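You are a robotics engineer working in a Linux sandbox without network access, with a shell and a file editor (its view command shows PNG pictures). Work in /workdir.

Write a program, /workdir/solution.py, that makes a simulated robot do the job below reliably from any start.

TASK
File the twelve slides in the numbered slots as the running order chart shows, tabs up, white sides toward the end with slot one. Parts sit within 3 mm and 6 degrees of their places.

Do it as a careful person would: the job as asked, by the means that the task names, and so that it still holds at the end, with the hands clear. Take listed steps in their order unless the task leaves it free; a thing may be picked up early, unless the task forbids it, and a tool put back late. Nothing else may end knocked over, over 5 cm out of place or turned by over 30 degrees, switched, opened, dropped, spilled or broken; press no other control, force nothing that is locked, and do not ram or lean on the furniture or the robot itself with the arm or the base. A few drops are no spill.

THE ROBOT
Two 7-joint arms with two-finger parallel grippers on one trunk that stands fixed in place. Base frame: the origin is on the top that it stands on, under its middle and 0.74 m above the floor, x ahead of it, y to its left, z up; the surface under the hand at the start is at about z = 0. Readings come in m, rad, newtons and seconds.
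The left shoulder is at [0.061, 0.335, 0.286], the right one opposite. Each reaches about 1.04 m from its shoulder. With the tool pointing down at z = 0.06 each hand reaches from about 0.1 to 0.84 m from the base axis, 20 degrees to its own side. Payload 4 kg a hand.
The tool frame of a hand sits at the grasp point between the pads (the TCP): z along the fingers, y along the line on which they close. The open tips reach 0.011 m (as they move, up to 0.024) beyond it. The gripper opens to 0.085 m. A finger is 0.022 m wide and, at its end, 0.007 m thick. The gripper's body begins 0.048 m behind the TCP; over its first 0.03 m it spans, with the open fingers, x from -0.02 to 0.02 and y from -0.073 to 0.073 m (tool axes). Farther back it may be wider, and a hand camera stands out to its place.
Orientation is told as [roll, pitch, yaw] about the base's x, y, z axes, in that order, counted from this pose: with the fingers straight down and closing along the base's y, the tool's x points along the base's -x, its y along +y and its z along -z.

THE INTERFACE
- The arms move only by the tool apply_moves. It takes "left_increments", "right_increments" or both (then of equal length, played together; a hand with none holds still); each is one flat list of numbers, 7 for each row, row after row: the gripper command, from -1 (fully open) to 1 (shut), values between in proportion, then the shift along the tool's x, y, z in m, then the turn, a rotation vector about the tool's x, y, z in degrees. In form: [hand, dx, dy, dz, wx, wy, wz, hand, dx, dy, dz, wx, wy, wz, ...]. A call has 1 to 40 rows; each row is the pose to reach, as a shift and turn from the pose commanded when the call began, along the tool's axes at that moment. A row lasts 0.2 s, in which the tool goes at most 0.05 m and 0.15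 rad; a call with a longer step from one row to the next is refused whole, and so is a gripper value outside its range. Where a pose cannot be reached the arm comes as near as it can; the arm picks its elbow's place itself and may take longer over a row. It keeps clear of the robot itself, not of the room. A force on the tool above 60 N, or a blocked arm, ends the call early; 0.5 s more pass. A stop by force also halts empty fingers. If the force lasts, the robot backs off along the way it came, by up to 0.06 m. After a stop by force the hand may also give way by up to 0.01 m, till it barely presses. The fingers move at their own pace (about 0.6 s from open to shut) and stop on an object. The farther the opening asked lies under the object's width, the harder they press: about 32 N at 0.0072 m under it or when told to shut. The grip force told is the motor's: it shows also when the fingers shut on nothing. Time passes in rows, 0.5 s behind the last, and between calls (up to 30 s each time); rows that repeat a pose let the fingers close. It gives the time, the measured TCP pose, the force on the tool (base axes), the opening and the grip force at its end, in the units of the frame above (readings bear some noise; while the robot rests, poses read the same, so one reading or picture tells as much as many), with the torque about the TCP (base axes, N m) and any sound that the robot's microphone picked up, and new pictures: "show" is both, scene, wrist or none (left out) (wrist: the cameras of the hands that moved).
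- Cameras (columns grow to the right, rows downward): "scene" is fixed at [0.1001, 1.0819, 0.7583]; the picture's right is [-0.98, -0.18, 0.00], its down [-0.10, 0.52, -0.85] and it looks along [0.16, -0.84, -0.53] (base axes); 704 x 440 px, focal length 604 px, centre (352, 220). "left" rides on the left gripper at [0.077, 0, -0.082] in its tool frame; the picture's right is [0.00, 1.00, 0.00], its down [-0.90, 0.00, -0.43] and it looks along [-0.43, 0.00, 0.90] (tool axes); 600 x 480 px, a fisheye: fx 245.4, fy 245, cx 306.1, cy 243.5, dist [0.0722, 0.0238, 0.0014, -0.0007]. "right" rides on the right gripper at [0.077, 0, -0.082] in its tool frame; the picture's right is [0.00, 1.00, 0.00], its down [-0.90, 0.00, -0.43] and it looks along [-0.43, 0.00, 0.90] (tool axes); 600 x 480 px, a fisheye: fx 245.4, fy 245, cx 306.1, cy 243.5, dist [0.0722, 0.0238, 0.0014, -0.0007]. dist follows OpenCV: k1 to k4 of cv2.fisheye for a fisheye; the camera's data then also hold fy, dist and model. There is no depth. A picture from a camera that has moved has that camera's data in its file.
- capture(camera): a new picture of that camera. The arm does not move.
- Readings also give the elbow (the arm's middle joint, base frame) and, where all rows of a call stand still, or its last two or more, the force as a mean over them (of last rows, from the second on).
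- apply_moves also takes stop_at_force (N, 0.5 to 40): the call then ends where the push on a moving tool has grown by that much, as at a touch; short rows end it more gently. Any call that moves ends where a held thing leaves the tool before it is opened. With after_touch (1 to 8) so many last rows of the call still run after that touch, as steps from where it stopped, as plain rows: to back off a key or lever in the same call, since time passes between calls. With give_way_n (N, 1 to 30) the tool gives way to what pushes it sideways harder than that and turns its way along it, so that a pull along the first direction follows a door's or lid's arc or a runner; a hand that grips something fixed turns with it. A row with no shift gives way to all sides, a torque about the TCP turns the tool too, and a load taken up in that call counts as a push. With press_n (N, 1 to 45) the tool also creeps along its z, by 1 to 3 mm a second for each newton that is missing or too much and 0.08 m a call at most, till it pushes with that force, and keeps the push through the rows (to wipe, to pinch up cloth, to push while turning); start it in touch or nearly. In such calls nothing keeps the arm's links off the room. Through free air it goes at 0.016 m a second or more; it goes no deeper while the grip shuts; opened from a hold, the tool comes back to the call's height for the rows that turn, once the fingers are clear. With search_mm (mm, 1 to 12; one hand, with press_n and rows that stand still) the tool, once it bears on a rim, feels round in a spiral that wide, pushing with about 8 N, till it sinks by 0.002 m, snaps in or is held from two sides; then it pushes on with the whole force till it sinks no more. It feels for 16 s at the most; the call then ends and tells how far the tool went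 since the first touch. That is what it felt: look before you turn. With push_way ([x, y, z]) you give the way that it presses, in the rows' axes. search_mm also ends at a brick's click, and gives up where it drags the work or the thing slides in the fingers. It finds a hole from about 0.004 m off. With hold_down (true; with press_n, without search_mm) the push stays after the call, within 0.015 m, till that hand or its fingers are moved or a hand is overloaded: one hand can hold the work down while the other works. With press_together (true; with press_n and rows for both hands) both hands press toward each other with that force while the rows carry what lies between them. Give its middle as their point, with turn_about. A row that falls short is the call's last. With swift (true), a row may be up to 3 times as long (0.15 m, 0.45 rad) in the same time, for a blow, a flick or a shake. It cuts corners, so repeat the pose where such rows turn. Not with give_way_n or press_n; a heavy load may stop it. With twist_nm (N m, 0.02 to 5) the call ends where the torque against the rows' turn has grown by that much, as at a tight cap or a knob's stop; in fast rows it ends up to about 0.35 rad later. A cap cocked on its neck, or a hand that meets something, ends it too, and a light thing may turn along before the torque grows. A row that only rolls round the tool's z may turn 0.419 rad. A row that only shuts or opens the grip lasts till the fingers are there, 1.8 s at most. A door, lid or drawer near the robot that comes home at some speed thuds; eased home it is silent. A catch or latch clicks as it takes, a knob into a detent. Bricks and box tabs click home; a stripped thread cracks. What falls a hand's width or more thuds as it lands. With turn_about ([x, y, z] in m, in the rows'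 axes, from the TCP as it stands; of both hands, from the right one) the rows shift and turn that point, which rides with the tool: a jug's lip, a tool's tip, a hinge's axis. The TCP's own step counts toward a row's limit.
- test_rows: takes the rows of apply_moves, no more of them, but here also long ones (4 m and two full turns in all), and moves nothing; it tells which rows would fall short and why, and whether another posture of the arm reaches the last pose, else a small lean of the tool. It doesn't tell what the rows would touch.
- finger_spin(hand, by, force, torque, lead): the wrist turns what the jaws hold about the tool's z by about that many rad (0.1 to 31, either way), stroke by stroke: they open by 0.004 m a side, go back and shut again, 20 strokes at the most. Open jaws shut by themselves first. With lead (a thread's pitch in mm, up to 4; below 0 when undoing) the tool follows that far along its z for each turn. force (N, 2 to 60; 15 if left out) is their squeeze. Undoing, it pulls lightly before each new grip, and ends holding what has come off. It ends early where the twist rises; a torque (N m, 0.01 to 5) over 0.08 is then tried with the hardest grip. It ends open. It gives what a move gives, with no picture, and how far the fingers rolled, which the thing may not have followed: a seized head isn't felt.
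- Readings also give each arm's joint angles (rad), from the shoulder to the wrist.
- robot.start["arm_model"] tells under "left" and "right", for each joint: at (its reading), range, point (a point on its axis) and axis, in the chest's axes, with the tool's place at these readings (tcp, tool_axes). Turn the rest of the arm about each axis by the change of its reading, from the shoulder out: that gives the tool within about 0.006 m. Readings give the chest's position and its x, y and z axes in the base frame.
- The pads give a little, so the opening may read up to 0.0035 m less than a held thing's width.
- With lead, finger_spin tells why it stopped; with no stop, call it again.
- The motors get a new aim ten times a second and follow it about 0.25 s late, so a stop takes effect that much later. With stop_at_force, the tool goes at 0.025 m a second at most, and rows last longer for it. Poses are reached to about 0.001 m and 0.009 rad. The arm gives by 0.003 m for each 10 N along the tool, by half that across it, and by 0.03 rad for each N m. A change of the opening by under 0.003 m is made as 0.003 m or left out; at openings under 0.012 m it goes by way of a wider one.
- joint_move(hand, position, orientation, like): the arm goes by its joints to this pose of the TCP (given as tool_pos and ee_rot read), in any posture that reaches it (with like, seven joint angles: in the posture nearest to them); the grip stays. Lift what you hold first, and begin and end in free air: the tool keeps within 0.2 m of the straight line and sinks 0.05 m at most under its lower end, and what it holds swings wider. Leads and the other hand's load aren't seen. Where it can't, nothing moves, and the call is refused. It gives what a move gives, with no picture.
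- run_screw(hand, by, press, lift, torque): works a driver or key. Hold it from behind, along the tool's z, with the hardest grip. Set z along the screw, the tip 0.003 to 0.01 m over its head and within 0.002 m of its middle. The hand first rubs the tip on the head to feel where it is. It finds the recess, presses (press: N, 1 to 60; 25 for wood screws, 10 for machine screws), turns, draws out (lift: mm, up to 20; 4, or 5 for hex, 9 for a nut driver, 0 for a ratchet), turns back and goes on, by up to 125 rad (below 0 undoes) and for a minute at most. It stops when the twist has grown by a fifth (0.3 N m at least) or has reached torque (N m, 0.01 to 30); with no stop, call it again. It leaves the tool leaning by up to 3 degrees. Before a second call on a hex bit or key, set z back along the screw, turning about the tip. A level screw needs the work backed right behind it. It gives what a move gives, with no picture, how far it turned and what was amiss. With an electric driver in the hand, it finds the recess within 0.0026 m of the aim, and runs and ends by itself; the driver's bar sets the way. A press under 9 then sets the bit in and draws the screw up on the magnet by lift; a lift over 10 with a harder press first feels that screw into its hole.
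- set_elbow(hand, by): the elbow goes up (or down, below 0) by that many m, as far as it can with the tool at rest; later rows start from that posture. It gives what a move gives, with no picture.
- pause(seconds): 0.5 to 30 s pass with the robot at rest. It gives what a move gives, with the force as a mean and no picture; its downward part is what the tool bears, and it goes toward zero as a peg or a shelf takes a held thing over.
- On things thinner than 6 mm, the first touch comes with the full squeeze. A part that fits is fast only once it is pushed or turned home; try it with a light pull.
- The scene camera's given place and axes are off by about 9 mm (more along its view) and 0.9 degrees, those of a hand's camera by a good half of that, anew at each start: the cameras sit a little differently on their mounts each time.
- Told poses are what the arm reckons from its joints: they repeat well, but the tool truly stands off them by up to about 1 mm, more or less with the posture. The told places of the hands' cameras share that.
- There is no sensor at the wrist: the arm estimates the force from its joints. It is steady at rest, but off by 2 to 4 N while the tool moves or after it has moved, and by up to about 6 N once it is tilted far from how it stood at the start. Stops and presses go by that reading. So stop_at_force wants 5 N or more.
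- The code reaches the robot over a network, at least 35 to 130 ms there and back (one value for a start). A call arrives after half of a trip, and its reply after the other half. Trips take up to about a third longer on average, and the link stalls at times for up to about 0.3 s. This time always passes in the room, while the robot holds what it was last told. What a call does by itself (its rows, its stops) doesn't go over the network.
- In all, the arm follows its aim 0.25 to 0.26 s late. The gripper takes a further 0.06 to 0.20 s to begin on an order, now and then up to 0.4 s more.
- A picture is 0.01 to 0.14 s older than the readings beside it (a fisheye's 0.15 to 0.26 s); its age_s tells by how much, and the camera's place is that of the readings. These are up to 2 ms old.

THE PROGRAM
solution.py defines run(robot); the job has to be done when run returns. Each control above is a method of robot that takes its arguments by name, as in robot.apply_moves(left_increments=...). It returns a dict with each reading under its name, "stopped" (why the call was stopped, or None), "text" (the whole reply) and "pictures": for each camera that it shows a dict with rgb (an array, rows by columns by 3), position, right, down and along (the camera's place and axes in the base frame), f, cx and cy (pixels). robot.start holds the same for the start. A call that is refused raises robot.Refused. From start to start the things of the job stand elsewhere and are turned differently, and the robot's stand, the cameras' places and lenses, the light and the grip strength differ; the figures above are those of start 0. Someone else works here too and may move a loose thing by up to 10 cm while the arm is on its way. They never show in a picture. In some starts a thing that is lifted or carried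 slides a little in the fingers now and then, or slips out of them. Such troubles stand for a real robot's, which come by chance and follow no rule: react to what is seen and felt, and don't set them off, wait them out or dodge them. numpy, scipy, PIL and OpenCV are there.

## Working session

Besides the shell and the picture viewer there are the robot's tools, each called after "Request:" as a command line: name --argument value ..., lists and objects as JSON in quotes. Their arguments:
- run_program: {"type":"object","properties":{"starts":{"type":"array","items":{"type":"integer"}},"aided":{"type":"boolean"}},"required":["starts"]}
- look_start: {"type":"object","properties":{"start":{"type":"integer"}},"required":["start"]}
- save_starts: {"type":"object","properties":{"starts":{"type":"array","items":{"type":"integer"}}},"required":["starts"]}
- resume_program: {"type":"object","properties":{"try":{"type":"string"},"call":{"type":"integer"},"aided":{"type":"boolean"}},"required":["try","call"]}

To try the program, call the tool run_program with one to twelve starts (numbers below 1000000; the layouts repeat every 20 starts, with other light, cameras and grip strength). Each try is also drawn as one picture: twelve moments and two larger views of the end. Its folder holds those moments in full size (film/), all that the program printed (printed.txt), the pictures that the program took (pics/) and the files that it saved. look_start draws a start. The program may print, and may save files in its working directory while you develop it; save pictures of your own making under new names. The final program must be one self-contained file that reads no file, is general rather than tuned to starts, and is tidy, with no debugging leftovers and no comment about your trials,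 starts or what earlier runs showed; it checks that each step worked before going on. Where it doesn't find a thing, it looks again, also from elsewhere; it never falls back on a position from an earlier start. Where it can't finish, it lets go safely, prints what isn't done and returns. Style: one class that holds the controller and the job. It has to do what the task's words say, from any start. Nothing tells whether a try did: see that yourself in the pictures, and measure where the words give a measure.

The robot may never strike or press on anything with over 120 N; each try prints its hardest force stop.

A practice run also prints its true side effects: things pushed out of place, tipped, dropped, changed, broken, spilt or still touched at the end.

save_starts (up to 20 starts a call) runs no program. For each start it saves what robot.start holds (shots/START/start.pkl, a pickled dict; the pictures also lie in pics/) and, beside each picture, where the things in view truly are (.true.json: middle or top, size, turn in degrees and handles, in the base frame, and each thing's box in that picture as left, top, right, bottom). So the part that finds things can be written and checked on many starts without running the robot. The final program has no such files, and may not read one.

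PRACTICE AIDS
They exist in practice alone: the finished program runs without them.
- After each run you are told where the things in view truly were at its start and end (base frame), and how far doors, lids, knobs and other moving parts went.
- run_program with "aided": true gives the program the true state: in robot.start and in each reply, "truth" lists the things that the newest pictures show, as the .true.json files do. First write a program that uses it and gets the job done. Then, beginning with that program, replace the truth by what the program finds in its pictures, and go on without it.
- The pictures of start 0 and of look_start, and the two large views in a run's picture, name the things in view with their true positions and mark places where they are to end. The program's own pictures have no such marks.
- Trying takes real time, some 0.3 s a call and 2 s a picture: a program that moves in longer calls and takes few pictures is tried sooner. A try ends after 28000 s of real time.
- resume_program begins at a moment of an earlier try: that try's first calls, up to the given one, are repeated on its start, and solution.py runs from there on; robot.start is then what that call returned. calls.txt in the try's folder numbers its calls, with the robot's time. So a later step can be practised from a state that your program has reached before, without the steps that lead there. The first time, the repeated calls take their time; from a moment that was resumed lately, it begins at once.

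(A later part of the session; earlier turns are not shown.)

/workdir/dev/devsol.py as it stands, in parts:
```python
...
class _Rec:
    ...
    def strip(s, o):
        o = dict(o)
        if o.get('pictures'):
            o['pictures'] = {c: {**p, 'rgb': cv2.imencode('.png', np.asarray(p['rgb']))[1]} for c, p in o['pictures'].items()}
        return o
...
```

Request:
run_program --starts '[220,221,222,223,224,225,226,227,228,229,230,231]'

```text
start 220: the program ran to its end; ended at 497 s after 318 calls; force stops 0; side effects: none; picture: runs/038_start220/film.png
truly, at the start (base frame, m): slide file middle [0.421, 0.01, 0.019], turned -170.0 degrees; lightning slide middle [0.313, -0.216, 0.031], turned -66.0 degrees; rainbow slide middle [0.241, 0.21, 0.031], turned -79.0 degrees; sunset slide middle [0.371, -0.19, 0.055], turned -66.0 degrees; moon slide middle [0.288, 0.303, 0.055], turned -79.0 degrees; lighthouse slide middle [0.209, 0.371, 0.031], turned -79.0 degrees; mountain slide middle [0.338, -0.115, 0.055], turned -66.0 degrees; oak slide middle [0.303, 0.223, 0.055], turned -79.0 degrees; sailboat slide middle [0.405, -0.265, 0.055], turned -66.0 degrees; dunes slide middle [0.225, 0.291, 0.031], turned -79.0 degrees; barn slide middle [0.279, -0.141, 0.031], turned -66.0 degrees; bridge slide middle [0.272, 0.384, 0.055], turned -79.0 degrees; sunflower slide middle [0.346, -0.291, 0.031], turned -66.0 degrees; viewing rack middle [0.342, -0.203, 0.02], turned -66.0 degrees; running order chart middle [0.666, 0.092, 0.133], turned -94.0 degrees; viewing rack middle [0.256, 0.297, 0.02], turned -79.0 degrees
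truly, at the end (base frame, m): slide file middle [0.422, 0.011, 0.019], turned -170.0 degrees; lightning slide middle [0.49, 0.012, 0.031], turned 100.0 degrees; rainbow slide middle [0.481, 0.009, 0.031], turned 100.0 degrees; sunset slide middle [0.472, 0.008, 0.031], turned 100.0 degrees; moon slide middle [0.463, 0.007, 0.031], turned 100.0 degrees; lighthouse slide middle [0.455, 0.006, 0.031], turned 100.0 degrees; mountain slide middle [0.446, 0.004, 0.031], turned 100.0 degrees; oak slide middle [0.437, 0.002, 0.031], turned 100.0 degrees; sailboat slide middle [0.428, 0.001, 0.031], turned 100.0 degrees; dunes slide middle [0.419, -0.001, 0.031], turned 100.0 degrees; barn slide middle [0.41, -0.003, 0.031], turned 100.0 degrees; bridge slide middle [0.401, -0.004, 0.031], turned 100.0 degrees; sunflower slide middle [0.393, -0.006, 0.031], turned 100.0 degrees
All twelve slides are filed.

start 221: the program ran to its end; ended at 444 s after 314 calls; force stops 0; side effects: none; picture: runs/038_start221/film.png
truly, at the start (base frame, m): slide file middle [0.371, 0.091, 0.019], turned 23.0 degrees; lightning slide middle [0.273, -0.202, 0.031], turned -87.0 degrees; rainbow slide middle [0.323, 0.234, 0.031], turned -64.0 degrees; sunset slide middle [0.337, -0.199, 0.055], turned -87.0 degrees; moon slide middle [0.345, 0.336, 0.055], turned -64.0 degrees; lighthouse slide middle [0.252, 0.382, 0.031], turned -64.0 degrees; mountain slide middle [0.333, -0.117, 0.055], turned -87.0 degrees; oak slide middle [0.38, 0.262, 0.055], turned -64.0 degrees; sailboat slide middle [0.341, -0.281, 0.055], turned -87.0 degrees; dunes slide middle [0.287, 0.308, 0.031], turned -64.0 degrees; barn slide middle [0.269, -0.12, 0.031], turned -87.0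 degrees; bridge slide middle [0.309, 0.41, 0.055], turned -64.0 degrees; sunflower slide middle [0.277, -0.284, 0.031], turned -87.0 degrees; viewing rack middle [0.305, -0.2, 0.02], turned -87.0 degrees; running order chart middle [0.625, -0.066, 0.133], turned -90.0 degrees; viewing rack middle [0.316, 0.322, 0.02], turned -64.0 degrees
truly, at the end (base frame, m): slide file middle [0.371, 0.091, 0.019], turned 23.0 degrees; lightning slide middle [0.305, 0.075, 0.031], turned -67.0 degrees; rainbow slide middle [0.313, 0.077, 0.031], turned -67.0 degrees; sunset slide middle [0.321, 0.081, 0.031], turned -67.0 degrees; moon slide middle [0.33, 0.084, 0.031], turned -67.0 degrees; lighthouse slide middle [0.339, 0.088, 0.031], turned -67.0 degrees; mountain slide middle [0.346, 0.092, 0.031], turned -67.0 degrees; oak slide middle [0.355, 0.095, 0.031], turned -67.0 degrees; sailboat slide middle [0.363, 0.099, 0.031], turned -67.0 degrees; dunes slide middle [0.371, 0.103, 0.031], turned -67.0 degrees; barn slide middle [0.38, 0.106, 0.031], turned -67.0 degrees; bridge slide middle [0.388, 0.109, 0.031], turned -67.0 degrees; sunflower slide middle [0.396, 0.113, 0.031], turned -67.0 degrees; viewing rack middle [0.316, 0.322, 0.02], turned -64.0 degrees
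All twelve slides are filed.

start 222: the program ran to its end; ended at 580 s after 366 calls; force stops 0; side effects: none; picture: runs/038_start222/film.png
truly, at the start (base frame, m): slide file middle [0.163, 0.189, 0.019], turned 22.0 degrees; lightning slide middle [0.35, -0.111, 0.031], turned -121.0 degrees; rainbow slide middle [0.354, 0.299, 0.031], turned -102.0 degrees; sunset slide middle [0.405, -0.144, 0.055], turned -121.0 degrees; moon slide middle [0.433, 0.366, 0.055], turned -102.0 degrees; lighthouse slide middle [0.388, 0.459, 0.031], turned -102.0 degrees; mountain slide middle [0.447, -0.074, 0.055], turned -121.0 degrees; oak slide middle [0.416, 0.286, 0.055], turned -102.0 degrees; sailboat slide middle [0.363, -0.215, 0.055], turned -121.0 degrees; dunes slide middle [0.371, 0.379, 0.031], turned -102.0 degrees; barn slide middle [0.393, -0.041, 0.031], turned -121.0 degrees; bridge slide middle [0.451, 0.446, 0.055], turned -102.0 degrees; sunflower slide middle [0.308, -0.182, 0.031], turned -121.0 degrees; viewing rack middle [0.378, -0.128, 0.02], turned -121.0 degrees; running order chart middle [0.6, 0.083, 0.133], turned -90.0 degrees; viewing rack middle [0.402, 0.373, 0.02], turned -102.0 degrees
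truly, at the end (base frame, m): slide file middle [0.163, 0.189, 0.019], turned 22.0 degrees; lightning slide middle [0.096, 0.174, 0.031], turned -68.0 degrees; rainbow slide middle [0.105, 0.177, 0.031], turned -68.0 degrees; sunset slide middle [0.113, 0.18, 0.031], turned -68.0 degrees; moon slide middle [0.121, 0.183, 0.031], turned -68.0 degrees; lighthouse slide middle [0.13, 0.187, 0.031], turned -68.0 degrees; mountain slide middle [0.138, 0.191, 0.031], turned -68.0 degrees; oak slide middle [0.146, 0.194, 0.031], turned -68.0 degrees; sailboat slide middle [0.155, 0.197, 0.031], turned -68.0 degrees; dunes slide middle [0.163, 0.2, 0.031], turned -67.0 degrees; barn slide middle [0.172, 0.203, 0.031], turned -68.0 degrees; bridge slide middle [0.18, 0.207, 0.031], turned -68.0 degrees; sunflower slide middle [0.188, 0.211, 0.031], turned -68.0 degrees; viewing rack middle [0.402, 0.373, 0.02], turned -102.0 degrees
All twelve slides are filed.

start 223: the program ran to its end; ended at 495 s after 317 calls; force stops 0; side effects: none; picture: runs/038_start223/film.png
truly, at the start (base frame, m): slide file middle [0.406, -0.073, 0.019], turned -89.0 degrees; lightning slide middle [0.28, -0.373, 0.031], turned -71.0 degrees; rainbow slide middle [0.364, 0.119, 0.031], turned -108.0 degrees; sunset slide middle [0.34, -0.353, 0.055], turned -71.0 degrees; moon slide middle [0.451, 0.177, 0.055], turned -108.0 degrees; lighthouse slide middle [0.416, 0.275, 0.031], turned -108.0 degrees; mountain slide middle [0.314, -0.275, 0.055], turned -71.0 degrees; oak slide middle [0.425, 0.099, 0.055], turned -108.0 degrees; sailboat slide middle [0.367, -0.43, 0.055], turned -71.0 degrees; dunes slide middle [0.39, 0.197, 0.031], turned -108.0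 degrees; barn slide middle [0.254, -0.295, 0.031], turned -71.0 degrees; bridge slide middle [0.477, 0.255, 0.055], turned -108.0 degrees; sunflower slide middle [0.306, -0.451, 0.031], turned -71.0 degrees; running order chart middle [0.661, -0.089, 0.133], turned -97.0 degrees; viewing rack middle [0.31, -0.363, 0.02], turned -71.0 degrees; viewing rack middle [0.42, 0.187, 0.02], turned -108.0 degrees
truly, at the end (base frame, m): slide file middle [0.406, -0.073, 0.019], turned -89.0 degrees; lightning slide middle [0.417, -0.005, 0.031], turned -179.0 degrees; rainbow slide middle [0.416, -0.014, 0.031], turned -179.0 degrees; sunset slide middle [0.416, -0.023, 0.031], turned -180.0 degrees; moon slide middle [0.416, -0.032, 0.031], turned -179.0 degrees; lighthouse slide middle [0.417, -0.041, 0.031], turned -179.0 degrees; mountain slide middle [0.417, -0.05, 0.031], turned -179.0 degrees; oak slide middle [0.416, -0.059, 0.031], turned -179.0 degrees; sailboat slide middle [0.417, -0.068, 0.031], turned -179.0 degrees; dunes slide middle [0.417, -0.077, 0.031], turned -179.0 degrees; barn slide middle [0.417, -0.086, 0.031], turned -179.0 degrees; bridge slide middle [0.418, -0.095, 0.031], turned -179.0 degrees; viewing rack middle [0.31, -0.363, 0.02], turned -71.0 degrees
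All twelve slides are filed.

start 224: the program ran to its end; ended at 468 s after 317 calls; force stops 0; side effects: none; picture: runs/038_start224/film.png
truly, at the start (base frame, m): slide file middle [0.179, 0.011, 0.019], turned -40.0 degrees; lightning slide middle [0.314, -0.233, 0.031], turned -59.0 degrees; rainbow slide middle [0.147, 0.179, 0.031], turned -102.0 degrees; sunset slide middle [0.369, -0.2, 0.055], turned -59.0 degrees; moon slide middle [0.228, 0.245, 0.055], turned -102.0 degrees; lighthouse slide middle [0.183, 0.339, 0.031], turned -102.0 degrees; mountain slide middle [0.326, -0.13, 0.055], turned -59.0 degrees; oak slide middle [0.21, 0.165, 0.055], turned -102.0 degrees; sailboat slide middle [0.411, -0.271, 0.055], turned -59.0 degrees; dunes slide middle [0.165, 0.259, 0.031], turned -102.0 degrees; barn slide middle [0.271, -0.163, 0.031], turned -59.0 degrees; bridge slide middle [0.245, 0.325, 0.055], turned -102.0 degrees; sunflower slide middle [0.356, -0.304, 0.031], turned -59.0 degrees; pen pot middle [0.59, -0.5, 0.049], turned -90.0 degrees; running order chart middle [0.571, 0.091, 0.133], turned -92.0 degrees; viewing rack middle [0.341, -0.217, 0.02], turned -59.0 degrees
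truly, at the end (base frame, m): slide file middle [0.179, 0.011, 0.019], turned -40.0 degrees; lightning slide middle [0.134, 0.063, 0.031], turned -130.0 degrees; rainbow slide middle [0.141, 0.057, 0.031], turned -130.0 degrees; sunset slide middle [0.147, 0.051, 0.031], turned -130.0 degrees; moon slide middle [0.155, 0.046, 0.031], turned -130.0 degrees; lighthouse slide middle [0.162, 0.04, 0.031], turned -130.0 degrees; mountain slide middle [0.169, 0.034, 0.031], turned -130.0 degrees; oak slide middle [0.175, 0.028, 0.031], turned -130.0 degrees; sailboat slide middle [0.182, 0.023, 0.031], turned -130.0 degrees; dunes slide middle [0.189, 0.016, 0.031], turned -130.0 degrees; barn slide middle [0.196, 0.011, 0.031], turned -130.0 degrees; bridge slide middle [0.203, 0.005, 0.031], turned -130.0 degrees; sunflower slide middle [0.21, -0.001, 0.031], turned -130.0 degrees
All twelve slides are filed.

start 225: the program ran to its end; ended at 623 s after 379 calls; force stops 0; side effects: none; picture: runs/038_start225/film.png
truly, at the start (base frame, m): slide file middle [0.337, 0.117, 0.019], turned 118.0 degrees; lightning slide middle [0.187, -0.296, 0.031], turned -65.0 degrees; rainbow slide middle [0.207, 0.298, 0.031], turned -101.0 degrees; sunset slide middle [0.245, -0.269, 0.055], turned -65.0 degrees; moon slide middle [0.285, 0.366, 0.055], turned -101.0 degrees; lighthouse slide middle [0.239, 0.459, 0.031], turned -101.0 degrees; mountain slide middle [0.211, -0.194, 0.055], turned -65.0 degrees; oak slide middle [0.269, 0.285, 0.055], turned -101.0 degrees; sailboat slide middle [0.28, -0.343, 0.055], turned -65.0 degrees; dunes slide middle [0.223, 0.378, 0.031], turned -101.0 degrees; barn slide middle [0.153, -0.221, 0.031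], turned -65.0 degrees; bridge slide middle [0.301, 0.446, 0.055], turned -101.0 degrees; sunflower slide middle [0.221, -0.37, 0.031], turned -65.0 degrees; running order chart middle [0.584, 0.066, 0.133], turned -78.0 degrees; pen pot middle [0.64, -0.45, 0.049], turned -90.0 degrees; viewing rack middle [0.216, -0.282, 0.02], turned -65.0 degrees
truly, at the end (base frame, m): slide file middle [0.337, 0.117, 0.019], turned 119.0 degrees; lightning slide middle [0.36, 0.053, 0.031], turned 29.0 degrees; rainbow slide middle [0.355, 0.06, 0.031], turned 29.0 degrees; sunset slide middle [0.351, 0.068, 0.031], turned 28.0 degrees; moon slide middle [0.346, 0.076, 0.031], turned 29.0 degrees; lighthouse slide middle [0.342, 0.085, 0.031], turned 28.0 degrees; mountain slide middle [0.338, 0.092, 0.031], turned 28.0 degrees; oak slide middle [0.333, 0.1, 0.031], turned 29.0 degrees; sailboat slide middle [0.329, 0.108, 0.031], turned 28.0 degrees; dunes slide middle [0.325, 0.116, 0.031], turned 29.0 degrees; barn slide middle [0.321, 0.124, 0.031], turned 29.0 degrees; bridge slide middle [0.317, 0.132, 0.031], turned 28.0 degrees; sunflower slide middle [0.312, 0.139, 0.031], turned 29.0 degrees; viewing rack middle [0.253, 0.372, 0.02], turned -102.0 degrees
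All twelve slides are filed.

start 226: the program ran to its end; ended at 530 s after 364 calls; force stops 0; side effects: none; picture: runs/038_start226/film.png
truly, at the start (base frame, m): slide file middle [0.145, 0.055, 0.019], turned 104.0 degrees; lightning slide middle [0.295, -0.223, 0.031], turned -86.0 degrees; rainbow slide middle [0.364, 0.172, 0.031], turned -96.0 degrees; sunset slide middle [0.358, -0.218, 0.055], turned -86.0 degrees; moon slide middle [0.436, 0.247, 0.055], turned -96.0 degrees; lighthouse slide middle [0.381, 0.335, 0.031], turned -96.0 degrees; mountain slide middle [0.352, -0.137, 0.055], turned -86.0 degrees; oak slide middle [0.428, 0.165, 0.055], turned -96.0 degrees; sailboat slide middle [0.364, -0.3, 0.055], turned -86.0 degrees; dunes slide middle [0.373, 0.253, 0.031], turned -96.0 degrees; barn slide middle [0.289, -0.141, 0.031], turned -86.0 degrees; bridge slide middle [0.445, 0.328, 0.055], turned -96.0 degrees; sunflower slide middle [0.301, -0.305, 0.031], turned -86.0 degrees; viewing rack middle [0.326, -0.221, 0.02], turned -86.0 degrees; running order chart middle [0.598, -0.053, 0.133], turned -87.0 degrees; pen pot middle [0.69, -0.45, 0.049], turned -90.0 degrees
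truly, at the end (base frame, m): slide file middle [0.145, 0.055, 0.019], turned 104.0 degrees; lightning slide middle [0.152, -0.013, 0.031], turned 14.0 degrees; rainbow slide middle [0.149, -0.005, 0.031], turned 14.0 degrees; sunset slide middle [0.147, 0.004, 0.031], turned 14.0 degrees; moon slide middle [0.145, 0.013, 0.031], turned 14.0 degrees; lighthouse slide middle [0.143, 0.022, 0.031], turned 14.0 degrees; mountain slide middle [0.14, 0.03, 0.031], turned 14.0 degrees; oak slide middle [0.138, 0.039, 0.031], turned 14.0 degrees; sailboat slide middle [0.136, 0.048, 0.031], turned 14.0 degrees; dunes slide middle [0.133, 0.057, 0.031], turned 14.0 degrees; barn slide middle [0.132, 0.065, 0.031], turned 14.0 degrees; bridge slide middle [0.13, 0.074, 0.031], turned 14.0 degrees; sunflower slide middle [0.127, 0.083, 0.031], turned 14.0 degrees
All twelve slides are filed.

start 227: the program ran to its end; ended at 479 s after 319 calls; force stops 0; side effects: none; picture: runs/038_start227/film.png
truly, at the start (base frame, m): slide file middle [0.291, 0.055, 0.019], turned 25.0 degrees; lightning slide middle [0.224, -0.225, 0.031], turned -65.0 degrees; rainbow slide middle [0.242, 0.233, 0.031], turned -79.0 degrees; sunset slide middle [0.282, -0.199, 0.055], turned -65.0 degrees; moon slide middle [0.29, 0.325, 0.055], turned -79.0 degrees; lighthouse slide middle [0.212, 0.394, 0.031], turned -79.0 degrees; mountain slide middle [0.248, -0.124, 0.055], turned -65.0 degrees; oak slide middle [0.305, 0.244, 0.055], turned -79.0 degrees; sailboat slide middle [0.316, -0.273, 0.055], turned -65.0 degrees; dunes slide middle [0.227, 0.313, 0.031], turned -79.0 degrees; barn slide middle [0.19, -0.151, 0.031], turned -65.0 degrees; bridge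 slide middle [0.275, 0.405, 0.055], turned -79.0 degrees; sunflower slide middle [0.258, -0.3, 0.031], turned -65.0 degrees; running order chart middle [0.558, 0.002, 0.133], turned -71.0 degrees; viewing rack middle [0.253, -0.212, 0.02], turned -65.0 degrees; viewing rack middle [0.258, 0.319, 0.02], turned -79.0 degrees
truly, at the end (base frame, m): slide file middle [0.291, 0.055, 0.019], turned 25.0 degrees; lightning slide middle [0.225, 0.036, 0.031], turned -65.0 degrees; rainbow slide middle [0.233, 0.04, 0.031], turned -65.0 degrees; sunset slide middle [0.241, 0.044, 0.031], turned -65.0 degrees; moon slide middle [0.25, 0.048, 0.031], turned -65.0 degrees; lighthouse slide middle [0.257, 0.052, 0.031], turned -65.0 degrees; mountain slide middle [0.265, 0.056, 0.031], turned -65.0 degrees; oak slide middle [0.273, 0.06, 0.031], turned -65.0 degrees; sailboat slide middle [0.282, 0.064, 0.031], turned -65.0 degrees; dunes slide middle [0.29, 0.067, 0.031], turned -65.0 degrees; barn slide middle [0.298, 0.071, 0.031], turned -65.0 degrees; bridge slide middle [0.307, 0.075, 0.031], turned -65.0 degrees; sunflower slide middle [0.315, 0.078, 0.031], turned -65.0 degrees; viewing rack middle [0.258, 0.319, 0.02], turned -79.0 degrees
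All twelve slides are filed.

start 228: the program ran to its end; ended at 510 s after 338 calls; force stops 0; side effects: none; picture: runs/038_start228/film.png
truly, at the start (base frame, m): slide file middle [0.064, 0.151, 0.019], turned 81.0 degrees; lightning slide middle [0.13, -0.119, 0.031], turned -82.0 degrees; rainbow slide middle [0.277, 0.157, 0.031], turned -110.0 degrees; sunset slide middle [0.194, -0.11, 0.055], turned -82.0 degrees; moon slide middle [0.365, 0.213, 0.055], turned -110.0 degrees; lighthouse slide middle [0.332, 0.311, 0.031], turned -110.0 degrees; mountain slide middle [0.182, -0.029, 0.055], turned -82.0 degrees; oak slide middle [0.337, 0.135, 0.055], turned -110.0 degrees; sailboat slide middle [0.205, -0.191, 0.055], turned -82.0 degrees; dunes slide middle [0.304, 0.234, 0.031], turned -110.0 degrees; barn slide middle [0.118, -0.038, 0.031], turned -82.0 degrees; bridge slide middle [0.392, 0.29, 0.055], turned -110.0 degrees; sunflower slide middle [0.142, -0.2, 0.031], turned -82.0 degrees; running order chart middle [0.564, 0.074, 0.133], turned -94.0 degrees; viewing rack middle [0.335, 0.223, 0.02], turned -110.0 degrees; magnifying glass middle [0.57, 0.49, 0.009], turned -70.0 degrees
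truly, at the end (base frame, m): slide file middle [0.064, 0.15, 0.019], turned 81.0 degrees; lightning slide middle [0.042, 0.086, 0.031], turned -9.0 degrees; rainbow slide middle [0.044, 0.094, 0.031], turned -9.0 degrees; sunset slide middle [0.045, 0.103, 0.031], turned -9.0 degrees; moon slide middle [0.046, 0.112, 0.031], turned -9.0 degrees; lighthouse slide middle [0.048, 0.121, 0.031], turned -9.0 degrees; mountain slide middle [0.05, 0.13, 0.031], turned -9.0 degrees; oak slide middle [0.051, 0.139, 0.031], turned -9.0 degrees; sailboat slide middle [0.053, 0.148, 0.031], turned -9.0 degrees; dunes slide middle [0.054, 0.157, 0.031], turned -9.0 degrees; barn slide middle [0.055, 0.165, 0.031], turned -9.0 degrees; bridge slide middle [0.057, 0.174, 0.031], turned -9.0 degrees; sunflower slide middle [0.058, 0.183, 0.031], turned -9.0 degrees
All twelve slides are filed.

start 229: the program ran to its end; ended at 581 s after 360 calls; force stops 0; side effects: none; picture: runs/038_start229/film.png
truly, at the start (base frame, m): slide file middle [0.223, -0.23, 0.019], turned 137.0 degrees; lightning slide middle [0.395, -0.152, 0.031], turned -94.0 degrees; rainbow slide middle [0.291, 0.228, 0.031], turned -66.0 degrees; sunset slide middle [0.459, -0.156, 0.055], turned -94.0 degrees; moon slide middle [0.317, 0.329, 0.055], turned -66.0 degrees; lighthouse slide middle [0.225, 0.378, 0.031], turned -66.0 degrees; mountain slide middle [0.464, -0.074, 0.055], turned -94.0 degrees; oak slide middle [0.35, 0.254, 0.055], turned -66.0 degrees; sailboat slide middle [0.454, -0.238, 0.055], turned -94.0 degrees; dunes slide middle [0.258, 0.303, 0.031], turned -66.0 degrees; barn slide middle [0.4, -0.07, 0.031], turned -94.0 degrees; bridge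 slide middle [0.283, 0.404, 0.055], turned -66.0 degrees; sunflower slide middle [0.39, -0.234, 0.031], turned -94.0 degrees; running order chart middle [0.653, 0.012, 0.133], turned -81.0 degrees; pen pot middle [0.69, -0.5, 0.049], turned -90.0 degrees; viewing rack middle [0.427, -0.154, 0.02], turned -94.0 degrees
truly, at the end (base frame, m): slide file middle [0.224, -0.23, 0.019], turned 137.0 degrees; lightning slide middle [0.265, -0.284, 0.031], turned 47.0 degrees; rainbow slide middle [0.258, -0.278, 0.031], turned 47.0 degrees; sunset slide middle [0.253, -0.272, 0.031], turned 47.0 degrees; moon slide middle [0.246, -0.266, 0.031], turned 47.0 degrees; lighthouse slide middle [0.239, -0.26, 0.031], turned 47.0 degrees; mountain slide middle [0.233, -0.253, 0.031], turned 47.0 degrees; oak slide middle [0.226, -0.248, 0.031], turned 47.0 degrees; sailboat slide middle [0.219, -0.241, 0.031], turned 47.0 degrees; dunes slide middle [0.212, -0.235, 0.031], turned 47.0 degrees; barn slide middle [0.206, -0.228, 0.031], turned 47.0 degrees; bridge slide middle [0.199, -0.223, 0.031], turned 47.0 degrees; sunflower slide middle [0.193, -0.217, 0.031], turned 47.0 degrees; viewing rack middle [0.287, 0.316, 0.02], turned -66.0 degrees
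Slide 4 slipped out of the fingers; looking for it.
All twelve slides are filed.

start 230: the program ran to its end; ended at 497 s after 334 calls; force stops 0; side effects: none; picture: runs/038_start230/film.png
truly, at the start (base frame, m): slide file middle [0.212, 0.001, 0.019], turned 19.0 degrees; lightning slide middle [0.283, -0.327, 0.031], turned -55.0 degrees; rainbow slide middle [0.24, 0.216, 0.031], turned -112.0 degrees; sunset slide middle [0.335, -0.29, 0.055], turned -55.0 degrees; moon slide middle [0.33, 0.268, 0.055], turned -112.0 degrees; lighthouse slide middle [0.302, 0.368, 0.031], turned -112.0 degrees; mountain slide middle [0.289, -0.223, 0.055], turned -55.0 degrees; oak slide middle [0.299, 0.192, 0.055], turned -112.0 degrees; sailboat slide middle [0.382, -0.358, 0.055], turned -55.0 degrees; dunes slide middle [0.271, 0.292, 0.031], turned -112.0 degrees; barn slide middle [0.236, -0.259, 0.031], turned -55.0 degrees; bridge slide middle [0.361, 0.343, 0.055], turned -112.0 degrees; sunflower slide middle [0.329, -0.394, 0.031], turned -55.0 degrees; running order chart middle [0.631, -0.117, 0.133], turned -80.0 degrees; viewing rack middle [0.309, -0.308, 0.02], turned -55.0 degrees; pen pot middle [0.69, -0.55, 0.049], turned -90.0 degrees
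truly, at the end (base frame, m): slide file middle [0.212, 0.001, 0.019], turned 19.0 degrees; lightning slide middle [0.144, -0.01, 0.031], turned -71.0 degrees; rainbow slide middle [0.152, -0.007, 0.031], turned -71.0 degrees; sunset slide middle [0.161, -0.005, 0.031], turned -71.0 degrees; moon slide middle [0.17, -0.002, 0.031], turned -71.0 degrees; lighthouse slide middle [0.178, 0.001, 0.031], turned -71.0 degrees; mountain slide middle [0.187, 0.004, 0.031], turned -71.0 degrees; oak slide middle [0.195, 0.007, 0.031], turned -71.0 degrees; sailboat slide middle [0.204, 0.01, 0.031], turned -71.0 degrees; dunes slide middle [0.213, 0.013, 0.031], turned -71.0 degrees; barn slide middle [0.221, 0.017, 0.031], turned -71.0 degrees; bridge slide middle [0.229, 0.019, 0.031], turned -71.0 degrees; sunflower slide middle [0.238, 0.022, 0.031], turned -71.0 degrees
All twelve slides are filed.

start 231: the program ran to its end; ended at 414 s after 311 calls; force stops 0; side effects: none; picture: runs/038_start231/film.png
truly, at the start (base frame, m): slide file middle [0.206, -0.095, 0.019], turned -30.0 degrees; lightning slide middle [0.317, -0.307, 0.031], turned -114.0 degrees; rainbow slide middle [0.284, 0.078, 0.031], turned -61.0 degrees; sunset slide middle [0.376, -0.333, 0.055], turned -114.0 degrees; moon slide middle [0.3, 0.181, 0.055], turned -61.0 degrees; lighthouse slide middle [0.205, 0.222, 0.031], turned -61.0 degrees; mountain slide middle [0.408, -0.258, 0.055], turned -114.0 degrees; oak slide middle [0.34, 0.109, 0.055], turned -61.0 degrees; sailboat slide middle [0.343, -0.408, 0.055], turned -114.0 degrees; dunes slide middle [0.244, 0.15, 0.031], turned -61.0 degrees; barn slide middle [0.35, -0.232, 0.031], turned -114.0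 degrees; bridge slide middle [0.261, 0.253, 0.055], turned -61.0 degrees; sunflower slide middle [0.284, -0.383, 0.031], turned -114.0 degrees; running order chart middle [0.567, -0.037, 0.133], turned -87.0 degrees; viewing rack middle [0.346, -0.32, 0.02], turned -114.0 degrees; pen pot middle [0.59, -0.55, 0.049], turned -90.0 degrees
truly, at the end (base frame, m): slide file middle [0.206, -0.095, 0.019], turned -30.0 degrees; lightning slide middle [0.153, -0.052, 0.031], turned -120.0 degrees; rainbow slide middle [0.16, -0.057, 0.031], turned -120.0 degrees; sunset slide middle [0.168, -0.061, 0.031], turned -119.0 degrees; moon slide middle [0.176, -0.066, 0.031], turned -120.0 degrees; lighthouse slide middle [0.184, -0.07, 0.031], turned -120.0 degrees; mountain slide middle [0.192, -0.074, 0.031], turned -120.0 degrees; oak slide middle [0.2, -0.079, 0.031], turned -120.0 degrees; sailboat slide middle [0.208, -0.083, 0.031], turned -120.0 degrees; dunes slide middle [0.215, -0.088, 0.031], turned -120.0 degrees; barn slide middle [0.223, -0.092, 0.031], turned -119.0 degrees; bridge slide middle [0.231, -0.096, 0.031], turned -120.0 degrees; sunflower slide middle [0.239, -0.101, 0.031], turned -119.0 degrees; pen pot middle [0.59, -0.55, 0.049], turned -90.0 degrees
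All twelve slides are filed.
```

```bash
cd /workdir/runs; python3 - <<'E'
import cv2,glob,numpy as np,re
def pics(d): return sorted(glob.glob(d+'/pics/*.png'),key=lambda p:int(p.split('/')[-1].split('_')[0]))
# lengths of the runs of calls between pictures, to spot retries
for d in sorted(glob.glob('038_*')):
    seq=''.join({'capture':'C','apply_moves':'m','test_rows':'t','joint_move':'j'}.get(l.split()[-1],'?') for l in open(d+'/calls.txt') if l.strip())
    s=seq.replace('t','')
    runs=[len(x) for x in s.split('C')]
    print(d, 'pictures',seq.count('C'), ''.join('%x'%min(r,15) for r in runs))
p=pics('038_start223')[-1]; print(p)
a=cv2.resize(cv2.imread(p)[120:440,140:470],(495,480),interpolation=cv2.INTER_CUBIC)
cv2.imwrite('/tmp/a.png',a)
print([x.split('/')[-1][:-4] for x in pics('038_start229')][20:48])
E
```

```text
038_start220 pictures 75 2221111211111211612526125261251612516125161251612516125361252612516125161251
038_start221 pictures 76 11211111211111112612516125161251612516125161251612516125161251612516125161251
038_start222 pictures 85 22211112111112126125161251612526125261252612526125161251612516125261252612526125261251
038_start223 pictures 75 2121111211111111612516125161251612536125161251612526125161253612516125261251
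038_start224 pictures 76 12211112111111211612526125161251612516125161251612516125161251612516125161251
038_start225 pictures 88 22211111211111211612225161253612536125161251612516125361251612526125361253612516125261251
038_start226 pictures 86 122111121111111261252612451612516125161251612516125161251612516125161252612526125161251
038_start227 pictures 76 11211112111111211612526125161251612526125161251612516125361252612516125161251
038_start228 pictures 80 112111121211121261251612516125161251612516125161252612526125161251612516125261251
038_start229 pictures 85 21211111211111211612516125161251621117253612516125161251612516125161251612516125161251
038_start230 pictures 78 1121111121111111461252712516125161252612516124516125261251612536124516125261251
038_start231 pictures 75 2121111211111111612516125161251612516125161251612516125161251612516125161251
038_start223/pics/354_right.png
['074_left', '078_left', '081_left', '088_left', '092_left', '100_left', '103_left', '107_left', '114_left', '117_left', '125_left', '129_left', '132_left', '139_left', '142_left', '150_left', '156_left', '160_left', '163_left', '166_left', '178_right', '181_right', '188_right', '194_left', '202_left', '205_left', '208_left', '215_left']
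```

```bash
cd /workdir/runs; python3 - <<'E'
import cv2,numpy as np
ims=[cv2.imread('/tmp/a.png')]+[cv2.imread(f'038_start229/pics/{n}_left.png') for n in (156,163)]
cv2.imwrite('/tmp/m.png',cv2.resize(np.hstack(ims),None,fx=.85,fy=.85,interpolation=cv2.INTER_AREA))
E
md5sum /workdir/solution.py 038_start229/solution.py; ls /workdir
```

```text
8adc818ef40c8ef1ad72565f5f67b52f  /workdir/solution.py
8adc818ef40c8ef1ad72565f5f67b52f  038_start229/solution.py
dev
pics
runs
shots
solution.py
start0
tab.py
```

View /tmp/m.png

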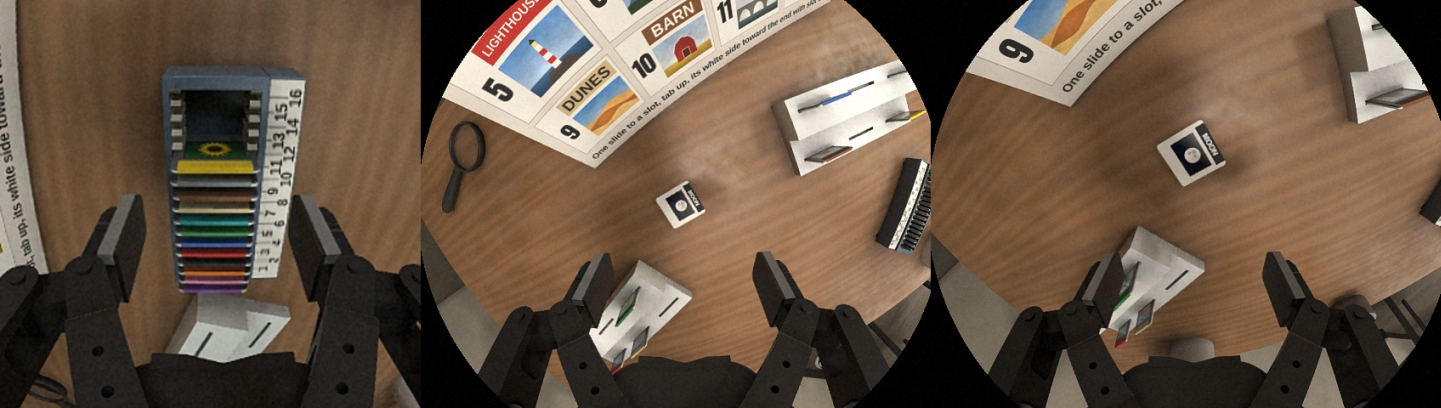

